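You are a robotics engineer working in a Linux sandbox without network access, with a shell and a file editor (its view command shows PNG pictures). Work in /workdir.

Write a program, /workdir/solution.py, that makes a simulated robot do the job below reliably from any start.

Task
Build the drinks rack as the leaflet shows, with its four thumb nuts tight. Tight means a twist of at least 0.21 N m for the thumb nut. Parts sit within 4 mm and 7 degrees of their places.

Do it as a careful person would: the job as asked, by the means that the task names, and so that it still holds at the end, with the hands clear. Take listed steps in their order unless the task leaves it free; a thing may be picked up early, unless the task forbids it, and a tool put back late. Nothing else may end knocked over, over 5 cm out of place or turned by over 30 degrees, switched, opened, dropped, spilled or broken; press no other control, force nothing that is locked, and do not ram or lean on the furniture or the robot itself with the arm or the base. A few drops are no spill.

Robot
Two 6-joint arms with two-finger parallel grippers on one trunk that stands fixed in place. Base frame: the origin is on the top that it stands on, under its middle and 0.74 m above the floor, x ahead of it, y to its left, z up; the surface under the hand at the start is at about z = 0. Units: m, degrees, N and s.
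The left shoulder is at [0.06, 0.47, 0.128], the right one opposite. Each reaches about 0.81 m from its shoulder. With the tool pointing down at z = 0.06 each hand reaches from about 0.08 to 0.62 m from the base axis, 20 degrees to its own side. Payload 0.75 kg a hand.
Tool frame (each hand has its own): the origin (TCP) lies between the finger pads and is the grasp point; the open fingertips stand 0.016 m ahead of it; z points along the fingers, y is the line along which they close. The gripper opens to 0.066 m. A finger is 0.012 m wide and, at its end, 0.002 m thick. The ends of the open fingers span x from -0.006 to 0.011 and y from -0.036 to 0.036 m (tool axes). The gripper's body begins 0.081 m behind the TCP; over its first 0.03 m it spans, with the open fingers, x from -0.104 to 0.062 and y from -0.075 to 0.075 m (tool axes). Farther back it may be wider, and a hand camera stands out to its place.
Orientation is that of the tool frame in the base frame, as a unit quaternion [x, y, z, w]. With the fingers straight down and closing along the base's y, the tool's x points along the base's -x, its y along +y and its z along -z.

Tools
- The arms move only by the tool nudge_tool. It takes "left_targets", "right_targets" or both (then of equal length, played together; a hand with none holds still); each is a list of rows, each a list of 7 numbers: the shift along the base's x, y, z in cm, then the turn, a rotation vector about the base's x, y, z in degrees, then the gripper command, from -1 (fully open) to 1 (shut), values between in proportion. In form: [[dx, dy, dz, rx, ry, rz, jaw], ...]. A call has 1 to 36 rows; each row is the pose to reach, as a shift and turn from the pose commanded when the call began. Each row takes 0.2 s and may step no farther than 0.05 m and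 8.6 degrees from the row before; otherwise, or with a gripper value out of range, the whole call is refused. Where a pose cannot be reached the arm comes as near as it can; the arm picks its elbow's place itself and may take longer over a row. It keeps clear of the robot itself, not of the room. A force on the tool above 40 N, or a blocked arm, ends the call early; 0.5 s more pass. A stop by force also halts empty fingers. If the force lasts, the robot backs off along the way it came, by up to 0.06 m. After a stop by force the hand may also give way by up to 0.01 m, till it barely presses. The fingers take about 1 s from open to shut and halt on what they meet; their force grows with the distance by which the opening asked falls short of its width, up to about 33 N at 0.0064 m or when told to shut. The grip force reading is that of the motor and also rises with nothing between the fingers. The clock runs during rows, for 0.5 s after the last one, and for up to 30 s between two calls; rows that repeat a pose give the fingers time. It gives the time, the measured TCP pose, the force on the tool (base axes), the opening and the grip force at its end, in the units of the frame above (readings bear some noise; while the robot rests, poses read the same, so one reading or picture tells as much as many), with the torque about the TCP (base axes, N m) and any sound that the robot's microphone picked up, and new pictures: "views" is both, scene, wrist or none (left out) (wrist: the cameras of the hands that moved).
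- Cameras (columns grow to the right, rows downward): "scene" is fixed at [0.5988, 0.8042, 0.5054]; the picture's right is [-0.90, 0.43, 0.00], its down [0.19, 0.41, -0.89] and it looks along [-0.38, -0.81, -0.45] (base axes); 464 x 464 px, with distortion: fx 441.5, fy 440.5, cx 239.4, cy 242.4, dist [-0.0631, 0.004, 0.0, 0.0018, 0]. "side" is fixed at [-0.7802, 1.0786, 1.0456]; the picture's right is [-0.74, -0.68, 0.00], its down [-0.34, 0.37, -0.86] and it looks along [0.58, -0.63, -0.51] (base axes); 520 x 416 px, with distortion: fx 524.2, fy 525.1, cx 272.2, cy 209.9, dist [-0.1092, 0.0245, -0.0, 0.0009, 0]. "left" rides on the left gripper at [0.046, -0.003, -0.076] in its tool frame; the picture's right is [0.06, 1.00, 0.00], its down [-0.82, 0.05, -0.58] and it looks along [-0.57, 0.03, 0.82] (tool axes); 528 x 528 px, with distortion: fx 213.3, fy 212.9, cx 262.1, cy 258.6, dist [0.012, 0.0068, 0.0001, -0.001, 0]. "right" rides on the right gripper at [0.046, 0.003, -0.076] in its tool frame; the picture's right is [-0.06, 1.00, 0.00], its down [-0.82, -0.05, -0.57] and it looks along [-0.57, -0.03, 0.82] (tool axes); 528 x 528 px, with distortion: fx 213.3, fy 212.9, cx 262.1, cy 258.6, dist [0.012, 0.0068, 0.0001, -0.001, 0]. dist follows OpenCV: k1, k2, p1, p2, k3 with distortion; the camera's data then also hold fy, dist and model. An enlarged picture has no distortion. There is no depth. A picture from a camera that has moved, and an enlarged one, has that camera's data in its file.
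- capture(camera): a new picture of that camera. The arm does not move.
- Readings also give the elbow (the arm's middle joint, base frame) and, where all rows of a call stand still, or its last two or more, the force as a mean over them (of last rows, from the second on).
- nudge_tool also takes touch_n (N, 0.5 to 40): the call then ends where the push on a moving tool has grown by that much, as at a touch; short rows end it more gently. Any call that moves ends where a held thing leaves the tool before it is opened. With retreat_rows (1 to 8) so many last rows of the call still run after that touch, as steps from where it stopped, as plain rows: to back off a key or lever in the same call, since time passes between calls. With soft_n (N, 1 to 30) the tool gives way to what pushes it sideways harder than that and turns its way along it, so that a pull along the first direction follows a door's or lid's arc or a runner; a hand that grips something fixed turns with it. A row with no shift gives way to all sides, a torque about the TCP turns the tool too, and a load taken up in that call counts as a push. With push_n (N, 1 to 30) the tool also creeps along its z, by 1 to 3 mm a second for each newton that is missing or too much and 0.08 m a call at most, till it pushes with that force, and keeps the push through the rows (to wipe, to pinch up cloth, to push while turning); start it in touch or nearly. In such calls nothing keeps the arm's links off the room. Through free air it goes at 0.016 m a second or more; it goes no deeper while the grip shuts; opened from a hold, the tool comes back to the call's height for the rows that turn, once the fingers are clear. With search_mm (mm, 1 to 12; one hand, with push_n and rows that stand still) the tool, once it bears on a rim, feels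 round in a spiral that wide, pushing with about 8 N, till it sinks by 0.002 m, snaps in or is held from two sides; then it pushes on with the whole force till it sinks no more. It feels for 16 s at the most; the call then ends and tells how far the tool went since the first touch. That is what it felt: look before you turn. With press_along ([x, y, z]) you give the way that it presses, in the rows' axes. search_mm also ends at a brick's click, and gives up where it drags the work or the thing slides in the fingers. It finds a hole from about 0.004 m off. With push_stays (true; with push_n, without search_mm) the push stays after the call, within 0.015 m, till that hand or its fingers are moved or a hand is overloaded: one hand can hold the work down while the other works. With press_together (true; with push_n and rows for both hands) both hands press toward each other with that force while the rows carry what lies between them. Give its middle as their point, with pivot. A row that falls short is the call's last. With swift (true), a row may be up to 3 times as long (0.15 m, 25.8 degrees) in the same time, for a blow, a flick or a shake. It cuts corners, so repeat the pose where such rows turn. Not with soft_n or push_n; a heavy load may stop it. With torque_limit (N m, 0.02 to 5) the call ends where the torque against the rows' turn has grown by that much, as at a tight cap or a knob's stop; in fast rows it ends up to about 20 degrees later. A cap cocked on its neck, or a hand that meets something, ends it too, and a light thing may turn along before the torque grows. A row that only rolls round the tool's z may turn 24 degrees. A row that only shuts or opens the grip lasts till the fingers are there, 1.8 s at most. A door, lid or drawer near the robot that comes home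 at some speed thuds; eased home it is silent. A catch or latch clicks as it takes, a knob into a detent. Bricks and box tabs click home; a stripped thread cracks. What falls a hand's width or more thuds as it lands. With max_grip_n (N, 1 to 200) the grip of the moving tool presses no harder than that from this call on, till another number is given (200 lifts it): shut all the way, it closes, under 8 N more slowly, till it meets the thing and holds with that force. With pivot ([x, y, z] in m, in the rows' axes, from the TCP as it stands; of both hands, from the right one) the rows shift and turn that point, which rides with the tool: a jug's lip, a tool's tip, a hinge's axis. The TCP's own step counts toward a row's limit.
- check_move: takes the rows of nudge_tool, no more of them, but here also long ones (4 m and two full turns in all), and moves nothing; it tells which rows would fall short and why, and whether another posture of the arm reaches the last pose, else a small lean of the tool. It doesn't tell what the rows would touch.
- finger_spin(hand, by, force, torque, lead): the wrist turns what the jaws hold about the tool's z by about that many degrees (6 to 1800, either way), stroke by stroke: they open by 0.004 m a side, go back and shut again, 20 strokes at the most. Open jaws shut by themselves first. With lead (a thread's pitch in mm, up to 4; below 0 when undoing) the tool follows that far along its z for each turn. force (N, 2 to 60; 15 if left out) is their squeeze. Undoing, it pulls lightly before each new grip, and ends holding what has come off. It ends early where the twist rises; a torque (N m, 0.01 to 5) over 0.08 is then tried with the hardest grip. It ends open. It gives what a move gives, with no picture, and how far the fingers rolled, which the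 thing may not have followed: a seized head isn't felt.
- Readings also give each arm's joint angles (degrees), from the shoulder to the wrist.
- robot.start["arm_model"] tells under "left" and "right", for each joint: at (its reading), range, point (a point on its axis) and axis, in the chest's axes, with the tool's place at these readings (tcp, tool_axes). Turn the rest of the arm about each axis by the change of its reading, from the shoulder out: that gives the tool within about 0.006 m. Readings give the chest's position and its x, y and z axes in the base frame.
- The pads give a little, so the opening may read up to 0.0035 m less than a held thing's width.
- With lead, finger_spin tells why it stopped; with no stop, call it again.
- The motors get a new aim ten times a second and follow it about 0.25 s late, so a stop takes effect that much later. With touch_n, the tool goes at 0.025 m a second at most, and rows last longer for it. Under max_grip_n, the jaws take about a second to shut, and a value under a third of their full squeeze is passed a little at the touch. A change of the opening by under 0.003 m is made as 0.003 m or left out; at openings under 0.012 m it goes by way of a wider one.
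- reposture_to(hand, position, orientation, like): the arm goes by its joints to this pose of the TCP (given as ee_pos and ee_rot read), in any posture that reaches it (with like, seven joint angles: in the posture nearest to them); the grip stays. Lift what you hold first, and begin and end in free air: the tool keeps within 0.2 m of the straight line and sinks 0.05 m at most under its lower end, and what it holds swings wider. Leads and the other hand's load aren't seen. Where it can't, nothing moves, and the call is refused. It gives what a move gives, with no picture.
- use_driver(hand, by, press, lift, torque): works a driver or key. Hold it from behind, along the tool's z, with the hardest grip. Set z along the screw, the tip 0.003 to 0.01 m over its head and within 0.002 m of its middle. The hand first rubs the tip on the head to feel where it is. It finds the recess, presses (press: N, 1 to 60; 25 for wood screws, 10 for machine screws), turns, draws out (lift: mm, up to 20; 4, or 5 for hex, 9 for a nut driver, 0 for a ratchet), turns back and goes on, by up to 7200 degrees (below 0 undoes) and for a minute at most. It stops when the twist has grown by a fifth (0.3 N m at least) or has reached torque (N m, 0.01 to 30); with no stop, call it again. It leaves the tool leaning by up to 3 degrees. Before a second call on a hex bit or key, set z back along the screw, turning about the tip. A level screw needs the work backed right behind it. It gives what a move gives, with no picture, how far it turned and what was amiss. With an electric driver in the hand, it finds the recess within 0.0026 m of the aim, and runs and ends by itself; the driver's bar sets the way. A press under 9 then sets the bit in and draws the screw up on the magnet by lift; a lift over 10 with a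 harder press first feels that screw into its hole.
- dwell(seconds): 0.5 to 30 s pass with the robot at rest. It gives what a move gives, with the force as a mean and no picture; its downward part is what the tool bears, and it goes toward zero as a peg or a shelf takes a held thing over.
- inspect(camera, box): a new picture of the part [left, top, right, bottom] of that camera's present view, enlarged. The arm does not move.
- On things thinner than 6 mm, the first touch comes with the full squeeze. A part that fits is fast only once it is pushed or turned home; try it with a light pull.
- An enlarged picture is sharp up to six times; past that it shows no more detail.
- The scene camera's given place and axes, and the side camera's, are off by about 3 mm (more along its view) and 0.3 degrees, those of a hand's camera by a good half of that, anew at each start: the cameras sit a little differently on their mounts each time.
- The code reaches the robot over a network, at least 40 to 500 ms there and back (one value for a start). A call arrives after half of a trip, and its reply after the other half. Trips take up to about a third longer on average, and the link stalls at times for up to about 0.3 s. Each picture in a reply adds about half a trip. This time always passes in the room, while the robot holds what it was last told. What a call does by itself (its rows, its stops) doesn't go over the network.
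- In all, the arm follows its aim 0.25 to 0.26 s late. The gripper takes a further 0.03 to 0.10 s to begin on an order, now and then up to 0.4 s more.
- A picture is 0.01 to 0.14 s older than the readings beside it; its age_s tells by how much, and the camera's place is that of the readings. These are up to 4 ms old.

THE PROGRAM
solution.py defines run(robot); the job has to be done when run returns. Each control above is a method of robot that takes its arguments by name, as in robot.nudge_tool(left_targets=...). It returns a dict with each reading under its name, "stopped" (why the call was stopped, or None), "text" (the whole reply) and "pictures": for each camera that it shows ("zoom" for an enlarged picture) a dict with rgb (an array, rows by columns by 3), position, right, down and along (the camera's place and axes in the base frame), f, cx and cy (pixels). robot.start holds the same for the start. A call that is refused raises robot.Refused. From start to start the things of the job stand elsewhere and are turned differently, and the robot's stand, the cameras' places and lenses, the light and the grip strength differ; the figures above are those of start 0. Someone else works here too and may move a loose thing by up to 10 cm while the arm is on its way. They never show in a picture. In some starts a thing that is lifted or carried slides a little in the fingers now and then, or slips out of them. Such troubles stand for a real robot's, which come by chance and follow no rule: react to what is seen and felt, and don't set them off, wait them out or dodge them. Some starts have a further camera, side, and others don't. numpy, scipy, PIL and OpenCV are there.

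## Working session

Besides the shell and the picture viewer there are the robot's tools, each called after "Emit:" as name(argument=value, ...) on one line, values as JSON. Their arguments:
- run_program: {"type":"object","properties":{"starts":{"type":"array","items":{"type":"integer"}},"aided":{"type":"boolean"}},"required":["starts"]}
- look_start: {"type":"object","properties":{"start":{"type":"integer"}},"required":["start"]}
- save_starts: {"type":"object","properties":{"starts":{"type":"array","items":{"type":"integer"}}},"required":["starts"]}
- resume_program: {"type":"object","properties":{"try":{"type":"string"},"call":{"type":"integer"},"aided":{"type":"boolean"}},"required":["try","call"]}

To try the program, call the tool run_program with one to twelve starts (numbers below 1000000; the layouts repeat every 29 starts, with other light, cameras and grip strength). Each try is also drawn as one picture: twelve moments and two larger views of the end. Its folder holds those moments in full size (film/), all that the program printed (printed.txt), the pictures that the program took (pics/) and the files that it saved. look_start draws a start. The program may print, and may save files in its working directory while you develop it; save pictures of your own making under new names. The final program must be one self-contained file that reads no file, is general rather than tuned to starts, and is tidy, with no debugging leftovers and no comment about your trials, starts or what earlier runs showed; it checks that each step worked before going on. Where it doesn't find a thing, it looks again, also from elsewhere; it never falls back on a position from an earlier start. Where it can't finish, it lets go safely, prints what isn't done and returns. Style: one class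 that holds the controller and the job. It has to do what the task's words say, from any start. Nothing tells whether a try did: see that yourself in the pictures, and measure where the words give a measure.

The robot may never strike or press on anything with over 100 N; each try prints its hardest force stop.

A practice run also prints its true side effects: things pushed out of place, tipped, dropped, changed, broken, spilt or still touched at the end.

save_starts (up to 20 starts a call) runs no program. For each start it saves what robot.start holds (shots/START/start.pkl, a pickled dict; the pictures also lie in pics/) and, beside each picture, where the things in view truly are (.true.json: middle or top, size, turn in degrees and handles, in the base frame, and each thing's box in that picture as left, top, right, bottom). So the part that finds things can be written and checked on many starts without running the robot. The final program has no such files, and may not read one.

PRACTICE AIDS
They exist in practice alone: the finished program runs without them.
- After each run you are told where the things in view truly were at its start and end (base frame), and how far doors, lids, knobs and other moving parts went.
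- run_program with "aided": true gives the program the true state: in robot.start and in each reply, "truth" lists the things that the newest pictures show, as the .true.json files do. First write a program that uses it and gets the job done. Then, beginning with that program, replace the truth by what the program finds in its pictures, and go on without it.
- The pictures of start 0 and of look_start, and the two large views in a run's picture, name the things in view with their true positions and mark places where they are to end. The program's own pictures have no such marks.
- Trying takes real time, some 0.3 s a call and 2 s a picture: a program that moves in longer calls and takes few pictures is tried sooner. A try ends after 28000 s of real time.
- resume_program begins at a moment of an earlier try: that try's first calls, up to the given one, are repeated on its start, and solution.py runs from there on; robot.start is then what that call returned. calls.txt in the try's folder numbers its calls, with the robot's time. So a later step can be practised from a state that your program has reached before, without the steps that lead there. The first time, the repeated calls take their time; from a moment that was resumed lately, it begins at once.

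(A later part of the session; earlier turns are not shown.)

View /workdir/runs/024_start3/film.png

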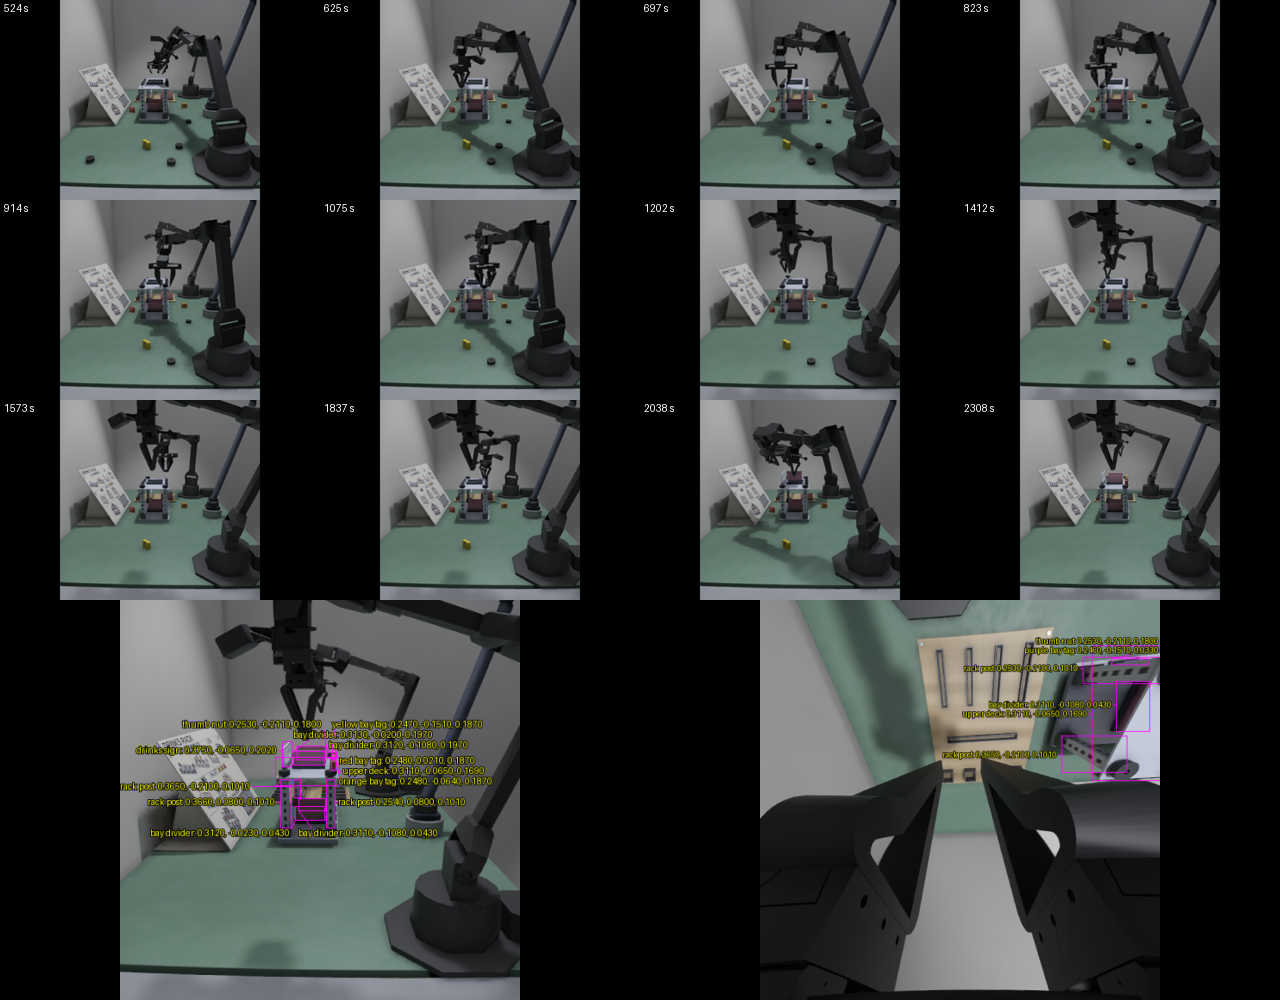

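```bash
cd /workdir; wc -l dev/*.py; cat dev/geom.py dev/shapes.py
```

```text
    21 dev/arm.py
    19 dev/cal1.py
    14 dev/cal2.py
    19 dev/cal3.py
    45 dev/cal4.py
     9 dev/cal5.py
   322 dev/core.py
    69 dev/devlog.py
    28 dev/explib.py
    22 dev/fake.py
    17 dev/fr.py
    43 dev/geo.py
     7 dev/geo2.py
     7 dev/geo3.py
   118 dev/geom.py
    55 dev/job.py
    18 dev/kin.py
    33 dev/models.py
    15 dev/montage.py
    19 dev/ov.py
   260 dev/plan.py
    32 dev/rs.py
    25 dev/rs2.py
   212 dev/search.py
    96 dev/shapes.py
   181 dev/sight.py
    75 dev/sim.py
   282 dev/skills.py
    18 dev/t1.py
    13 dev/tab.py
    15 dev/tile.py
    26 dev/tp.py
   148 dev/vis.py
  2283 total
import cv2
import numpy as np
from types import SimpleNamespace as Record
from itertools import islice, product, zip_longest
from scipy.spatial import ConvexHull
from scipy.spatial.distance import cdist
from scipy.spatial.transform import Rotation

MM, DEG = 1e-3, np.pi / 180
UP = np.array([0., 0., 1.])


# ---------------------------------------------------------------- poses

def unit(vectors):
    return vectors / (np.linalg.norm(vectors, axis=-1, keepdims=True) + 1e-12)


def turn(vector):
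    return cv2.Rodrigues(np.asarray(vector, float))[0]


def turn_of(matrix):
    return Rotation.from_matrix(matrix[:3, :3]).as_rotvec()


def pose(place=(0, 0, 0), axes=None):
    T = np.eye(4)
    T[:3, 3] = place
    if axes is not None:
        T[:3, :3] = axes
    return T


def spin(axis, angle):
    """Rotation matrix about the x, y or z axis (0, 1, 2)."""
    R, i, j = np.eye(3), (axis + 1) % 3, (axis + 2) % 3
    R[i, i] = R[j, j] = np.cos(angle)
    R[j, i] = np.sin(angle)
    R[i, j] = -R[j, i]
    return R


def inverse(T):
    return pose(-T[:3, :3].T @ T[:3, 3], T[:3, :3].T)


def apply(T, points):
    return np.asarray(points) @ T[:3, :3].T + T[:3, 3]


def twist(step, centre=np.zeros(3)):
    """The motion that turns by step[3:] about centre and shifts by step[:3]."""
    R = turn(step[3:])
    return pose(centre - R @ centre + step[:3], R)


def untwist(T, centre=np.zeros(3)):
    return np.r_[apply(T, centre) - centre, turn_of(T)]


def raised(T, height):
    return pose(height * UP) @ T


def pointing(yaw, tilt):
    """Tool axes with the fingers down, then leaned forward by tilt and turned by yaw."""
    return spin(2, yaw) @ spin(1, np.pi - tilt)


# ---------------------------------------------------------------- arm

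UPPER_ARM, FOREARM, HAND = np.array([.0596, 0, .3]), .3, .1998
TOOL_AXES = spin(1, np.pi / 2)
JOINT_AXES = (2, 1, 1, 0, 1, 0)


def links(q):
    """Frames of the six links and of the tool, from the shoulder."""
    frames, T = [], np.eye(4)
    for offset, axis, angle in zip((0, 0, UPPER_ARM, (FOREARM, 0, 0), 0, 0), JOINT_AXES, q):
        T = T @ pose(offset, spin(axis, angle))
        frames.append(T)
    return frames + [T @ pose((HAND, 0, 0), TOOL_AXES)]


def joints_for(T):
    """Joint angles (elbow up) for a tool pose given from the shoulder, or None."""
    wrist, upper = T[:3, 3] - HAND * T[:3, 2], np.hypot(UPPER_ARM[0], UPPER_ARM[2])
    span = np.sqrt(wrist @ wrist)
    if not .1 < span < upper + FOREARM - 1e-4:
        return None
    waist, rise = np.arctan2(wrist[1], wrist[0]), np.arcsin(wrist[2] / span)
    shoulder = (np.arcsin((upper ** 2 + span ** 2 - FOREARM ** 2) / (2 * upper * span))
                - rise - np.arctan2(UPPER_ARM[0], UPPER_ARM[2]))
    slope = np.arccos((FOREARM ** 2 + span ** 2 - upper ** 2) / (2 * FOREARM * span)) - rise
    M = (spin(2, waist) @ spin(1, slope)).T @ T[:3, :3] @ TOOL_AXES.T
    return np.array([waist, shoulder, slope - shoulder, np.arctan2(M[1, 0], -M[2, 0]),
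                     np.arccos(np.clip(M[0, 0], -1, 1)), np.arctan2(M[0, 1], M[0, 2])])


def jacobian(q):
    frames = links(q)
    axes = np.array([T[:3, axis] for T, axis in zip(frames, JOINT_AXES)])
    levers = frames[6][:3, 3] - np.array([T[:3, 3] for T in frames[:6]])
    return np.c_[np.cross(axes, levers), axes].T


def gravity(q):
    """Rough torque of the arm's own weight on each joint."""
    frames = links(q)
    torque = np.zeros(6)
    for link, mass, centre in ((1, .8, (.02, 0, .226)), (2, .74, (.19, 0, 0)), (5, .8, (.09, 0, .015))):
        at = apply(frames[link], centre)
        for j in range(link + 1):
            lever, axis = at - frames[j][:3, 3], frames[j][:3, JOINT_AXES[j]]
            torque[j] += 9.81 * mass * (lever[0] * axis[1] - lever[1] * axis[0])
    return torque
from geom import *

# ---------------------------------------------------------------- shapes (lengths in mm)

COLOURS = dict(table=(97, 115, 102), plate=(160, 161, 173), card=(163, 159, 155), wood=(145, 126, 100),
               nut=(50, 50, 50), divider=(170, 117, 124), red=(160, 72, 62), orange=(165, 110, 52),
               yellow=(178, 158, 57), green=(69, 130, 76), blue=(57, 92, 142), purple=(108, 82, 138),
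               post=(150, 150, 163), sign=(175, 168, 162), wall=(88, 88, 95), stud=(120, 118, 118),
               hole=(18, 18, 18), unknown=(np.nan,) * 3)


def solid(corners, colour, rounding=0.):
    """A convex solid: its face planes, and its edges with the two faces that meet in each."""
    corners = np.asarray(corners, float) * MM
    hull = ConvexHull(corners)
    _, first, face = np.unique(np.round(hull.equations, 6) + 0., axis=0, return_index=True, return_inverse=True)
    face = face.ravel()
    edges = np.array([(*np.delete(triangle, k), face[i], face[j]) for i, triangle in enumerate(hull.simplices)
                      for k, j in enumerate(hull.neighbors[i]) if face[i] < face[j]])
    return Record(planes=hull.equations[first] * [1, 1, 1, -1], edges=corners[edges[:, :2]], faces=edges[:, 2:],
                  colours=np.tile(COLOURS[colour], (len(first), 1)), corners=corners,
                  rounding=np.full(len(edges), rounding * MM))


def block(x, y, size_x, size_y, foot, top, colour, rounding=0.):
    return [solid([(x + a * size_x / 2, y + b * size_y / 2, z) for a in (-1, 1) for b in (-1, 1)
                   for z in (foot, top)], colour, rounding)]


def disc(x, y, width, foot, top, colour, sides=12):
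    radius = width / (1 + np.cos(np.pi / sides))
    return [solid([(x + radius * np.cos(a), y + radius * np.sin(a), z)
                   for a in np.arange(sides) * 2 * np.pi / sides for z in (foot, top)], colour)]


def socket(x, y, size_x, size_y, foot, height, rim=1.5, chamfer=2.):
    """Four walls, 3 mm thick, with a chamfered mouth."""
    top = foot + height
    cut = ((0, foot), (0, top), (rim, top), (3, top - chamfer), (3, foot))
    return [solid([(x + a * (size_x / 2 - inset), y + b * (size_y / 2 - inset), z) for a, b in ends
                   for inset, z in cut], 'wall')
            for ends in (((-1, -1), (-1, 1)), ((1, -1), (1, 1)), ((-1, -1), (1, -1)), ((-1, 1), (1, 1)))]


def shape(*pieces):
    """Joins pieces (lists of solids) into one shape; each piece also gives one box to keep clear of."""
    solids = [s for piece in pieces for s in piece]
    counts = [len(s.planes) for s in solids]
    first = np.cumsum([0] + counts[:-1])
    bounds = np.array([(c.min(0), c.max(0)) for c in (np.concatenate([s.corners for s in p]) for p in pieces)])
    joined = {key: np.concatenate([vars(s)[key] for s in solids])
              for key in ('planes', 'edges', 'colours', 'corners', 'rounding')}
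    return Record(**joined, faces=np.concatenate([s.faces + k for s, k in zip(solids, first)]), first=first,
                  owner=np.repeat(np.arange(len(solids)), counts), boxes=bounds,
                  low=bounds[:, 0].min(0), high=bounds[:, 1].max(0))


FLOOR = 18
TAG_SLOTS = [(-63, y) for y in (86, 0, -86)]
DIVIDER_SLOTS = [(2, y) for y in (43, -43)]
CORNERS = [(56, 145), (-56, 145), (56, -145), (-56, -145)]
SIGN_SLOT = (64, 0)
TRAY_DIVIDERS = [(-110, y) for y in (78, 26, -26, -78)]
TRAY_POSTS = [(90, y) for y in (87, 29, -29, -87)]
BAYS = ([socket(*at, 19, 43, FLOOR, 8) for at in TAG_SLOTS] + [socket(*at, 87, 12, FLOOR, 12) for at in DIVIDER_SLOTS])
POST_MARKS = [block(0, 0, *size, z, z + 10, 'nut')[0] for z in range(25, 126, 20) for size in ((20.2, 6), (6, 20.2))]
SHAPES = dict(
    clutter=shape(block(400, 0, 500, 1100, 0, 190, 'unknown')),
    table=shape(block(300, 0, 900, 1400, -20, 0, 'table')),
    room=shape(block(300, -680, 1600, 100, 0, 900, 'unknown'), block(750, 0, 100, 1600, 0, 900, 'unknown'),
               block(400, 900, 700, 560, 0, 150, 'unknown')),
    base=shape(block(0, 0, 150, 324, 4, FLOOR, 'plate'), *BAYS,
               *[socket(*at, 26.8, 26.8, FLOOR, 28, 1, 3) for at in CORNERS]),
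    deck=shape(block(0, 0, 150, 324, FLOOR - 3, FLOOR, 'plate'), *BAYS, socket(*SIGN_SLOT, 12, 157, FLOOR, 12),
               *[block(x, 0, 3, 324, 0, FLOOR - 3, 'plate') for x in (-73.5, 73.5)],
               *[disc(*at, 7.6, FLOOR - 3.05, FLOOR + .05, 'hole') for at in CORNERS]),
    tray=shape(block(-25, 0, 290, 230, 0, 8, 'wood'), socket(0, 0, 13, 159, 8, 10),
               *[socket(*at, 89, 13, 8, 10) for at in TRAY_DIVIDERS],
               *[socket(*at, 28.8, 28.8, 8, 22, 1, 3) for at in TRAY_POSTS]),
    leaflet=shape(block(2, 0, 4, 428, 0, 306, 'card')),
    pedestal=shape(disc(0, 0, 215, 0, 24, 'unknown', 8), disc(0, 0, 150, 24, 165, 'unknown', 8),
                   block(-130, 0, 150, 170, 0, 80, 'unknown')),
    mast=shape(disc(0, 0, 90, -10, 80, 'unknown', 8), disc(0, 0, 45, 80, 800, 'unknown', 8)),
    hand=shape(block(0, 0, 56, 152, -114, -80, 'unknown'), block(-65, 0, 100, 56, -140, -88, 'unknown'),
               block(46, 0, 40, 48, -108, -66, 'unknown'), disc(0, 0, 84, -245, -114, 'unknown', 8)),
    divider=shape(block(0, 0, 80, 5, 0, 50, 'divider', 1)),
    post=shape(block(0, 0, 20, 20, 0, 150, 'post', 1) + POST_MARKS, disc(0, 0, 5.8, 150, 166, 'stud', 8)),
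    sign=shape(block(0, 0, 5, 150, 0, 60, 'sign', .5)),
    nut=shape(disc(0, 0, 28.3, 4, 16, 'nut', 20) + disc(0, 0, 6.7, 0, 16.05, 'hole')),
    **{colour: shape(block(0, 0, 12, 36, 0, 30, colour, 1))
       for colour in ('red', 'orange', 'yellow', 'green', 'blue', 'purple')})
FINGER = [[(9.5, -.3, 16), (-1.5, -.3, 15.5), (9.5, 2.5, 16), (-1.5, 2.5, 15.5), (21, 5, -40), (21.5, 24, -42),
           (-21, 6.5, -61), (-21, 28, -61), (22, 5, -61), (22, 28, -61)],
          [(x, y, z) for x, z in ((20, -42), (25, -44), (28, -50), (28, -60), (18, -82), (-22, -82), (-21, -61))
           for y in (4.5, 29)]]
FINGERS = {side: shape(*[[solid(np.array(part) * [1, side, 1], 'unknown')] for part in FINGER]) for side in (-1, 1)}
```

```bash
cd /workdir; cat dev/sight.py dev/core.py
```

```text
from shapes import *

# ---------------------------------------------------------------- matching shapes to pictures
# A scene is a list of (shape, pose in the camera's frame).

CONTRAST = np.array([[1 / 3, 1 / 3, 1 / 3], [1.2, -1.2, 0], [.7, .7, -1.4]], np.float32).T


def project(view, points):
    return points[..., :2] / points[..., 2:] * view.f + view.centre


def rays(view, pixels):
    pixels = np.asarray(pixels, float)
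    return np.concatenate([(pixels - view.centre) / view.f, np.ones(pixels.shape[:-1] + (1,))], -1)


def cast(scene, directions, up):
    """Depth, shaded colour and scene index of what each ray meets first."""
    count = len(directions)
    depth, colour, who = np.full(count, np.inf), np.full((count, 3), np.nan), np.full(count, -1)
    for k, (form, T) in enumerate(scene):
        eye, way = -T[:3, 3] @ T[:3, :3], directions @ T[:3, :3] + 1e-9
        a, b = (form.low - 1e-4 - eye) / way, (form.high + 1e-4 - eye) / way
        near, far = np.minimum(a, b).max(1), np.maximum(a, b).min(1)
        i = np.flatnonzero((near < far) & (far > 0) & (near < depth))
        if not len(i):
            continue
        slope = (way[i] @ form.planes[:, :3].T).astype(np.float32)
        slope[slope == 0] = 1e-12
        reach = (form.planes[:, 3] - form.planes[:, :3] @ eye).astype(np.float32) / slope
        entry = np.where(slope < 0, reach, -np.inf)
        near = np.maximum.reduceat(entry, form.first, 1)
        far = np.minimum.reduceat(np.where(slope < 0, np.inf, reach), form.first, 1)
        near[(near > far) | (near <= 0)] = np.inf
        hit = near.min(1) < depth[i]
        face = np.where(form.owner == near[hit].argmin(1)[:, None], entry[hit], -np.inf).argmax(1)
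        light = .6 + .4 * np.clip(form.planes[face, :3] @ (up @ T[:3, :3]), 0, 1)
        depth[i[hit]], colour[i[hit]], who[i[hit]] = near[hit].min(1), form.colours[face] * light[:, None], k
    return depth, colour, who


def outline(view, scene, which, most=1600):
    """Points on the edges of the shapes `which` that should show, with the contrast expected across each."""
    found = []
    for k in which:
        form, T = scene[k]
        front = (form.planes[:, :3] @ (-T[:3, 3] @ T[:3, :3]) > form.planes[:, 3])[form.faces]
        normals = form.planes[form.faces, :3] @ T[:3, :3].T
        bend = (normals[:, 0] * normals[:, 1]).sum(1)
        shown = front.any(1) & (~front.all(1) | (bend < .85))
        ends, crease, corner = apply(T, form.edges[shown]), front.all(1)[shown], normals[shown].sum(1)
        run = ends[:, 1] - ends[:, 0]
        outward = unit(np.where(crease[:, None], corner, np.cross(ends[:, 0], run)))
        outward *= np.sign((outward * corner).sum(1))[:, None]
        inset = form.rounding[shown, None] * (outward - corner / (1 + bend[shown, None]))
        count = np.linalg.norm(run, axis=1) * view.f / np.maximum(ends[:, :, 2].mean(1), .05) / view.gap
        count = np.clip(count, 1, 150).astype(int)
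        j = np.repeat(np.arange(len(ends)), count)
        share = (np.arange(count.sum()) - np.repeat(np.cumsum(count) - count, count) + .5) / count[j]
        found.append(np.c_[ends[j, 0] + share[:, None] * run[j], run[j], inset[j], crease[j], np.full(len(j), k)])
    found = np.concatenate(found)
    found = found[found[:, 2] > .02]
    pixels = project(view, found[:, :3])
    inside = np.flatnonzero(((pixels > 3) & (pixels < view.size - 4)).all(1))
    inside = inside[np.linspace(0, len(inside) - 1, min(len(inside), most)).astype(int)]
    points, run, inset, crease, owner = np.split(found[inside], [3, 6, 9, 10], 1)
    pixels = pixels[inside]
    across = unit((project(view, points + 1e-3 * run) - pixels)[:, ::-1] * [-1, 1])
    depth, colour, who = cast(scene, rays(view, np.r_[pixels - 1.5 * across, pixels + 1.5 * across, pixels]), view.up)
    before, after, _ = np.log(colour.reshape(3, -1, 3) + 8)
    change = (after - before) @ CONTRAST
    strength = np.linalg.norm(change, axis=1)
    keep = ((depth.reshape(3, -1)[2] > points[:, 2] - 5e-4) & (strength > .15)
            & (who.reshape(3, -1)[:2] == owner[:, 0]).any(0))
    points = (points + inset)[keep]
    return Record(points=points, pixels=project(view, points), across=across[keep], change=unit(change[keep]),
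                  strength=np.maximum(strength[keep], .25), crease=crease[keep, 0] > 0)


def edge_peaks(view, edge, reach):
    """Offsets and weights of the matching colour steps across each outline point."""
    steps = np.arange(-reach - 3, reach + 4)
    along, profile = edge.across[:, ::-1] * [1, -1], 0
    for k in range(-2, 3):
        at = ((edge.pixels + k * along)[:, None] + steps[:, None] * edge.across[:, None]).astype(np.float32)
        profile = profile + cv2.remap(view.image, at[..., 0], at[..., 1], cv2.INTER_LINEAR,
                                      borderMode=cv2.BORDER_REPLICATE)
    rise = 2 * (profile[:, 3:-1] - profile[:, 1:-3]) / (profile[:, 4:] + profile[:, :-4])
    rise = np.einsum('psc,pc->ps', rise, edge.change @ CONTRAST.T)
    rise = np.maximum(rise, -rise * np.where(edge.crease, .7, .25)[:, None])
    a, b, c = rise[:, :-2], rise[:, 1:-1], rise[:, 2:]
    offset = steps[3:-3] + np.clip(.5 * (a - c) / np.minimum(a - 2 * b + c, -1e-6), -.5, .5)
    return offset, np.where((b >= a) & (b > c) & (b > .05), np.minimum(b / (.4 * edge.strength[:, None]), 1), 0)


def slide(view, edge, centre, doubt):
    """The likeliest pixels of the outline: each of a few bendings that doubt allows is slid over the picture."""
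    root = np.linalg.cholesky(doubt)
    motion = image_motion(view, edge.points, centre) @ root
    shift = motion.mean(0)
    reach = float(np.clip(3 * np.linalg.norm(shift, axis=1).max(), 6, 110))
    stride = max(1, round(reach / 18))
    _, sizes, modes = np.linalg.svd((motion - shift).reshape(-1, 6) / np.sqrt(len(motion)), full_matrices=False)
    counts = np.minimum((sizes[:2] / max(stride, 1.5)).astype(int), (3, 2))
    image = np.log(cv2.GaussianBlur(view.image, (0, 0), .7 * stride + .3)[::stride, ::stride]) @ CONTRAST
    reach = int(reach / stride)
    pad = reach + 40
    slopes = np.pad(np.dstack([cv2.Sobel(image, -1, 1, 0, scale=.25), cv2.Sobel(image, -1, 0, 1, scale=.25)]),
                    ((pad, pad), (pad, pad), (0, 0)))
    some = np.linspace(0, len(edge.pixels) - 1, min(len(edge.pixels), 150)).astype(int)
    weights = (np.c_[edge.change * edge.across[:, :1], edge.change * edge.across[:, 1:]]
               / (.25 * edge.strength[:, None]))[some].astype(np.float32)
    against = np.where(edge.crease[some], .6, -.3).astype(np.float32)
    moves = stride * np.dstack(np.meshgrid(*[np.arange(-reach, reach + 1)] * 2))
    spread = np.linalg.inv(shift @ shift.T + 9 * np.eye(2))
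    places = []
    for amounts in product(*[np.arange(-n, n + 1) * 2.6 / (n + .5) for n in counts]):
        pixels = project(view, apply(twist(root @ (amounts @ modes[:2]), centre), edge.points))
        cells = np.clip(np.round(pixels[some] / stride).astype(int) + pad, reach, len(slopes) - reach - 1)
        score = np.array([slopes[y - reach:y + reach + 1, x - reach:x + reach + 1] @ w
                          for (x, y), w in zip(cells, weights)]).clip(-1, 1)
        score = np.where(score > 0, score, -score * against[:, None, None]).mean(0)
        score -= .012 * (((moves @ spread) * moves).sum(2) + np.dot(amounts, amounts))
        best = np.unravel_index(score.argmax(), score.shape)
        places.append((score[best], pixels + moves[best]))
    return [pixels for _, pixels in sorted(places, key=lambda place: -place[0])[:4]]


def image_motion(view, points, centre):
    """How the pixels of points change with a twist about centre."""
    J = np.zeros((len(points), 2, 3))
    J[:, 0, 0] = J[:, 1, 1] = 1
    J[:, :, 2] = -points[:, :2] / points[:, 2:]
    J *= view.f / points[:, 2, None, None]
    return np.concatenate([J, np.cross((points - centre)[:, None], J)], 2)


def match(view, scene, which, centre, doubt):
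    """The twist about centre, of covariance doubt, that lays the shapes `which` on the picture.

    Also gives the information that the picture holds on it, and the share of the outline that was found."""
    prior, first = np.linalg.inv(doubt), outline(view, scene, which)
    best = Record(step=np.zeros(6), information=0 * prior, score=0., count=len(first.points), edge=first)
    if best.count < 12:
        return best
    J = image_motion(view, first.points, centre)
    reach = 3 * np.sqrt(np.einsum('pia,ab,pib->pi', J, doubt, J).mean(0).max())
    for goal in slide(view, first, centre, doubt) + [None] if reach > 8 else [None]:
        M, edge = np.eye(4), first
        for _ in range(3 * (goal is not None)):
            points = apply(M, first.points)
            J = image_motion(view, points, centre).reshape(-1, 6)
            pull = J.T @ (goal - project(view, points)).ravel() / len(points) - prior @ untwist(M, centre)
            M = twist(np.linalg.solve(J.T @ J / len(points) + prior, pull), centre) @ M
        for stage, widths in enumerate(((6, 4, 2.5) if reach > 8 else (4, 2.5), (2, 1.3, .8))):
            if stage or goal is not None:
                edge = outline(view, [(form, M @ T if k in which else T) for k, (form, T) in enumerate(scene)], which)
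            if len(edge.points) < 12:
                break
            rest, each = apply(inverse(M), edge.points), np.arange(len(edge.points))
            offset, quality = edge_peaks(view, edge, int(3 * widths[0]) + 1)
            for width in np.repeat(widths, 3):
                points = apply(M, rest)
                miss = offset - ((project(view, points) - edge.pixels) * edge.across).sum(1)[:, None]
                weight = quality / (1 + (miss / width) ** 2 / 2) ** 2
                miss, weight = miss[each, weight.argmax(1)], weight.max(1)
                J = (image_motion(view, points, centre) * edge.across[:, :, None]).sum(1)
                scaled = weight / (max(width, 1) ** 2 * max(1, len(weight) / 100))
                information = J.T @ (scaled[:, None] * J)
                pull = J.T @ (scaled * miss) - prior @ untwist(M, centre)
                M = twist(np.linalg.solve(information + prior, pull), centre) @ M
        else:
            edge.found = (np.abs(miss) < max(1.2, .35 * MM * view.f / points[:, 2].mean())) & (weight > .1)
            edge.at = project(view, apply(M, rest))
            if edge.found.mean() > best.score:
                best = Record(step=untwist(M, centre), information=information, score=edge.found.mean(),
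                              count=len(miss), edge=edge)
            if best.score > .8:
                break
    return best
from sight import *

# ---------------------------------------------------------------- the arms' figures

JOINT_LOW = np.array([-150, -60, -69, -140, 14, -168]) * DEG
JOINT_HIGH = np.array([150, 66, 80, 140, 122, 168]) * DEG
STIFFNESS = np.array([43, 265, 227, 10.4, 37, 10.4])
FULL_OPEN = .066
# What is estimated for each arm: joint offsets, the stand's place, the camera's mount, and
# joint offsets that hold only near the present posture.
OFFSET, STAND, MOUNT, LOCAL = slice(0, 6), slice(6, 12), slice(12, 18), slice(18, 24)
ARM_DOUBT = np.r_[np.array([1, 1, 1, 2.5, 2.5, 2.5]) * DEG, [5 * MM, 4 * MM, 2 * MM], [.35 * DEG] * 3,
                  [2 * MM] * 3, [.2 * DEG] * 3, np.array([.04, .04, .05, .12, .12, .12]) * DEG]
# A joint trails its command by: bias + direction * (friction + rubbing * |torque|) + give * torque.
TRAIL = np.array([[0, .26, 0, 0], [0, .15, .08, 0], [0, .35, 0, 0], [0, .13, 0, 0], [0, .1, 0, 0], [0, .28, 0, 0]]) * DEG
TRAIL_DOUBT = np.array([[.1, .1, 0, 0], [.6, .12, .03, .15], [.5, .1, 0, .1], [.3, .06, 0, 1], [.3, .06, 0, .6],
                        [.1, .1, 0, 0]]) * DEG


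def doubts(across, height, tilt, yaw):
    """Standard deviations of a pose, given in mm and degrees."""
    return np.array([across * MM, across * MM, height * MM, tilt * DEG, tilt * DEG, yaw * DEG])


def carry_over(T, centre):
    """Turns a small twist in the frame T into a twist about centre in the outer frame."""
    R, A = T[:3, :3], np.zeros((6, 6))
    A[:3, :3] = A[3:, 3:] = R
    A[:3, 3:] = np.cross(R.T, centre - T[:3, 3]).T
    return A


class Core:
    def __init__(self, robot):
        self.robot = robot
        self.everything = []
        self.doubt = np.zeros((0, 0))
        self.left, self.right = self.arms = [self.new_arm(name) for name in ('left', 'right')]
        self.take_readings(robot.start)
        for arm in self.arms:
            picture = robot.start['pictures'][arm.name]
            arm.mount = inverse(pose(arm.shoulder) @ links(arm.q)[6]) @ self.camera_pose(picture)
            arm.lens = Record(f=picture['f'], centre=np.array([picture['cx'], picture['cy']]),
                              size=len(picture['rgb']))
            arm.seen_at = arm.q

    def log(self, *a):
        pass

    # ------------------------------------------------------------ what is believed

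    def new_states(self, deviations):
        start = len(self.doubt)
        self.doubt = np.pad(self.doubt, (0, len(deviations)))
        self.doubt[start:, start:] = np.diag(deviations ** 2)
        return np.arange(start, len(self.doubt))

    def new_arm(self, name):
        start = self.robot.start
        shoulder = np.add(start['chest position'], start['arm_model'][name]['point'][1])
        return Record(name=name, kind='arm', shoulder=shoulder, errors=np.zeros(len(ARM_DOUBT)), aim=None,
                      states=self.new_states(ARM_DOUBT), opening=FULL_OPEN, lost=True, light=0., trail=TRAIL.copy(),
                      trail_doubt=np.array([np.diag(row ** 2) for row in TRAIL_DOUBT]))

    def new_thing(self, kind, T=None, deviations=np.zeros(6), parent=None):
        thing = Record(kind=kind, shape=SHAPES[kind], states=self.new_states(np.zeros(6)), parent=None, T=None,
                       last=None, done=False)
        self.everything.append(thing)
        if T is not None:
            self.believe(thing, T, deviations, parent)
        return thing

    @property
    def things(self):
        """The things whose place is known."""
        return [thing for thing in self.everything if self.known(thing)]

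    def known(self, thing):
        return thing is None or thing.kind == 'arm' or thing.T is not None and self.known(thing.parent)

    def believe(self, thing, T, deviations, parent=None, frame=None):
        """Sets a thing at T in its parent, forgetting what was known of its pose."""
        thing.T, thing.parent = T, parent
        self.doubt[thing.states] = self.doubt[:, thing.states] = 0
        self.loosen(thing, deviations, frame)

    def loosen(self, thing, deviations, frame=None):
        """Adds to the doubt on a thing's pose; the deviations hold in frame (the parent's axes at the thing)."""
        A = carry_over(inverse(thing.T) @ (pose(thing.T[:3, 3]) if frame is None else frame), np.zeros(3))
        self.doubt[np.ix_(thing.states, thing.states)] += A * deviations ** 2 @ A.T

    def lose(self, thing):
        thing.last, thing.T, thing.parent = self.where(thing)[:3, 3], None, None

    def held(self, arm):
        return next((thing for thing in self.things if thing.parent is arm), None)

    @staticmethod
    def holds(arm):
        return max(arm.grip.width - 4.5 * MM, MM) < arm.width < arm.grip.width + 3 * MM

    def where(self, thing):
        if thing is None:
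            return np.eye(4)
        return self.frames(thing, thing.q)[6] if thing.kind == 'arm' else self.where(thing.parent) @ thing.T

    def family(self, thing):
        """The thing with all that stands on it, or an arm with what it holds."""
        return [thing] + [t for child in self.things if child.parent is thing for t in self.family(child)]

    def stand(self, arm):
        return pose(arm.shoulder) @ twist(arm.errors[STAND])

    def frames(self, arm, q):
        """Where the links and the tool truly are when the joints read q."""
        return self.stand(arm) @ np.array(links(q + arm.errors[OFFSET] + arm.errors[LOCAL]))

    def posture(self, arm, T, margin=0.):
        """The joint readings that truly bring the tool to T, or None if it is out of reach."""
        q = joints_for(inverse(self.stand(arm)) @ T)
        if q is not None:
            q = q - arm.errors[OFFSET] - arm.errors[LOCAL]
            if (q > JOINT_LOW + margin).all() and (q < JOINT_HIGH - margin).all():
                return q
        return None

    def sensitivity(self, thing, centre):
        """How a thing or a tool moves (a twist about centre) with each of the estimated figures."""
        J = np.zeros((6, len(self.doubt)))
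        while thing is not None and thing.kind != 'arm':
            J[:, thing.states] = carry_over(self.where(thing), centre)
            thing = thing.parent
        if thing is not None:
            joints = np.array([carry_over(T, centre)[:, 3 + axis]
                               for T, axis in zip(self.frames(thing, thing.q), JOINT_AXES)]).T
            J[:, thing.states[OFFSET]] = J[:, thing.states[LOCAL]] = joints
            J[:, thing.states[STAND]] = carry_over(self.stand(thing), centre)
        return J

    # ------------------------------------------------------------ seeing

    @staticmethod
    def camera_pose(picture):
        U, _, V = np.linalg.svd(np.c_[picture['right'], picture['down'], picture['along']])
        return pose(picture['position'], U @ V)

    def camera(self, arm, tool=None):
        return (self.where(arm) if tool is None else tool) @ arm.mount @ twist(arm.errors[MOUNT])

    def photograph(self, arm, points=None, border=.012):
        """A picture of the hand's camera, enlarged to show the given points."""
        size = arm.lens.size
        box = [0, 0, size, size]
        if points is not None:
            points = apply(inverse(self.camera(arm)), points)
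            points[:, 2] = np.maximum(points[:, 2], .02)
            pixels, extra = project(arm.lens, points), arm.lens.f * border / points[:, 2:]
            low, high = np.clip((pixels - extra).min(0), 0, size), np.clip((pixels + extra).max(0), 0, size)
            side = int(np.clip((high - low).max(), size / 4, size))
            corner = np.clip((low + high - side) / 2, 0, size - side).astype(int)
            box = [*corner.tolist(), *(corner + side).tolist()]
        picture = self.robot.inspect(camera=arm.name, box=box)['pictures']['zoom']
        q = joints_for(pose(-arm.shoulder) @ self.camera_pose(picture) @ inverse(arm.mount))
        arm.q = arm.q if q is None else q
        keep, local = np.exp(-np.abs(arm.q - arm.seen_at).sum() / .5), arm.states[LOCAL]
        arm.seen_at = arm.q
        arm.errors[LOCAL] *= keep
        self.doubt[local] *= keep
        self.doubt[:, local] *= keep
        self.doubt[local, local] += (1 - keep ** 2) * ARM_DOUBT[LOCAL] ** 2
        return Record(arm=arm, q=arm.q, rgb=picture['rgb'], f=picture['f'], centre=np.array([picture['cx'], picture['cy']]),
                      size=np.array(picture['rgb'].shape[1::-1]), gap=6., up=self.camera(arm)[2, :3],
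                      image=cv2.GaussianBlur(picture['rgb'].astype(np.float32), (0, 0), .6) + 8)

    def other(self, arm):
        return self.right if arm is self.left else self.left

    def scene(self, arm, tool=None):
        """All known shapes in the frame of this hand's camera, the things first."""
        other, tool = self.other(arm), self.where(arm) if tool is None else tool
        shapes = [(thing.shape, self.where(thing)) for thing in self.things]
        shapes += [(SHAPES['table'], np.eye(4)), (SHAPES['hand'], self.where(other))]
        shapes += [(FINGERS[side], T @ pose((0, side * hand.width / 2, 0)))
                   for hand, T in ((arm, tool), (other, self.where(other))) for side in (-1, 1)]
        to_camera = inverse(self.camera(arm, tool))
        return [(form, to_camera @ T) for form, T in shapes]

    def compare(self, view, thing):
        """Matches a thing, with what stands on it, to the picture."""
        arm, camera = view.arm, self.camera(view.arm)
        centre = apply(self.where(thing), (thing.shape.low + thing.shape.high) / 2)
        J = self.sensitivity(thing, centre) - self.sensitivity(arm, centre)
        J[:, arm.states[MOUNT]] -= carry_over(camera, centre)
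        J = carry_over(pose(axes=camera[:3, :3].T), np.zeros(3)) @ J
        doubt = J @ self.doubt @ J.T + np.diag(doubts(.15, .25, .08, .08) ** 2)
        group = self.family(thing)
        which = [k for k, t in enumerate(self.things) if any(t is member for member in group)]
        args = (view, self.scene(arm), which, apply(inverse(camera), centre), doubt)
        fit = match(*args)
        fit.args = (Record(**{k: v for k, v in vars(view).items() if k not in ('arm', 'image', 'edges')}), *args[1:])
        fit.J, fit.doubt, fit.T = J, doubt, thing.T
        fit.surprise = np.sqrt(fit.step @ np.linalg.solve(doubt, fit.step))
        return fit

    def accept(self, fit):
        """Corrects all beliefs by a match."""
        prior = np.linalg.inv(fit.doubt)
        gain = self.doubt @ fit.J.T @ prior
        self.doubt -= gain @ (fit.doubt - np.linalg.inv(fit.information + prior)) @ gain.T
        self.doubt = (self.doubt + self.doubt.T) / 2
        change = gain @ fit.step
        for arm in self.arms:
            arm.errors += change[arm.states]
        for thing in self.things:
            thing.T = thing.T @ twist(change[thing.states])

    def measure(self, view, thing, guesses=(), least=.6, count=12):
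        """Looks for a thing where it is believed to be, and at the guesses. True if the picture shows it."""
        believed, best = thing.T, None
        for thing.T in (believed, *guesses):
            fit = self.compare(view, thing)
            fit.good = fit.score > least and fit.count >= count and fit.surprise < 6
            self.log('measure', view, thing, fit)
            if fit.good and (best is None or fit.score > best.score + .02):
                best = fit
        thing.T = believed if best is None else best.T
        if best is not None:
            self.accept(best)
        return best is not None

    # ------------------------------------------------------------ moving

    def take_readings(self, reply):
        for arm in self.arms:
            axes = Rotation.from_quat(reply[arm.name + '_ee_rot']).as_matrix()
            q = joints_for(pose(np.array(reply[arm.name + '_ee_pos']) - arm.shoulder, axes))
            arm.q = arm.q if q is None else q
            arm.width = reply[arm.name + '_gripper_width']
            arm.squeeze = reply[arm.name + '_finger_force']
        self.reply = reply

    def reposture(self, arm, q):
        """Goes to q by an absolute command, after which the commanded pose is known again."""
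        T = pose(arm.shoulder) @ links(q)[6]
        mirror = -1 if arm is self.left else 1
        like = np.array([mirror * q[0], q[1], 0, q[2] + np.pi / 2, mirror * q[3], q[4], mirror * q[5]]) / DEG
        self.take_readings(self.robot.reposture_to(
            hand=arm.name, position=T[:3, 3].tolist(), orientation=Rotation.from_matrix(T[:3, :3]).as_quat().tolist(),
            like=like.tolist()))
        arm.aim, arm.lost = q, False

    @staticmethod
    def trail_terms(q, direction):
        torque = gravity(q)
        return np.c_[np.ones(6), direction, direction * np.abs(torque), torque - [0, 3, 3.8, 0, 0, 0]]

    def play(self, arm, aims, **options):
        """Sends the commanded postures as rows. False if the arm was stopped on its way."""
        rows, last = [], arm.aim
        for aim in aims:
            count = 1
            while True:
                poses = [links(last + (aim - last) * k / count)[6] for k in range(count + 1)]
                steps = np.array([np.r_[(b - a)[:3, 3], turn_of(b @ inverse(a))] for a, b in zip(poses, poses[1:])])
                size = max(np.linalg.norm(steps[:, :3], axis=1).max() / .045,
                           np.linalg.norm(steps[:, 3:], axis=1).max() / (8 * DEG))
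                if size < 1:
                    break
                count = int(count * size) + 1
            rows += [last + (aim - last) * (k + 1) / count for k in range(count)]
            last = aim
        while rows:
            origin, targets = links(arm.aim)[6], []
            for q in rows[:36]:
                T = links(q)[6]
                rotation = turn_of(T @ inverse(origin)) / DEG
                if np.linalg.norm(rotation) > 160:
                    break
                targets.append([*(100 * (T - origin)[:3, 3]).tolist(), *rotation.tolist(),
                                1 - 2 * arm.opening / FULL_OPEN])
            reply = self.robot.nudge_tool(**{arm.name + '_targets': targets}, views='none', **options)
            self.take_readings(reply)
            arm.aim, rows = rows[len(targets) - 1], rows[len(targets):]
            self.log('reply', arm, reply)
            arm.stop = reply['stopped'] or ('out of reach' if 'out of reach' in reply['text'] else '')
            if arm.stop:
                arm.aim = None
                self.take_readings(self.robot.dwell(seconds=1))
            thing = self.held(arm)
            if thing is not None and not self.holds(arm):
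                self.lose(thing)
                raise RuntimeError(f'the {thing.kind} slipped out of the fingers')
            if arm.stop:
                return False
        return True

    def follow(self, arm, path, push=None, free=True, **options):
        """Moves through the postures of path, leading each joint by what it is expected to trail.

        With push, the tool presses with that force at the end."""
        if arm.aim is None:
            arm.aim = arm.q + (arm.trail * self.trail_terms(arm.q, np.zeros(6))).sum(1)
            arm.lost = True
        start, last, aims, direction = arm.q, arm.q, [], np.zeros(6)
        for q in path:
            direction = np.clip(direction + (q - last) / (.04 * DEG), -1, 1)
            terms, last = self.trail_terms(q, direction), q
            aims.append(q + (arm.trail * terms).sum(1))
        if push is not None:
            lead = jacobian(last)[:3].T @ push / STIFFNESS
            aims += [aims[-1] + lead * share for share in (.5, 1, 1)]
        if not self.play(arm, aims, **options):
            return False
        if free and push is None:
            self.log('trail', arm, last, direction)
            for j in np.flatnonzero(np.abs(direction) == 1):
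                doubt = arm.trail_doubt[j]
                doubt[0, 0] += (.04 * DEG) ** 2 + (.25 * DEG) ** 2 * min(np.abs(last - start).sum(), 1)
                gain = doubt @ terms[j] / (terms[j] @ doubt @ terms[j] + (.1 * DEG) ** 2)
                arm.trail[j] += gain * np.clip(last[j] - arm.q[j], -3 * DEG, 3 * DEG)
                doubt -= np.outer(gain, terms[j] @ doubt)
        return True
```

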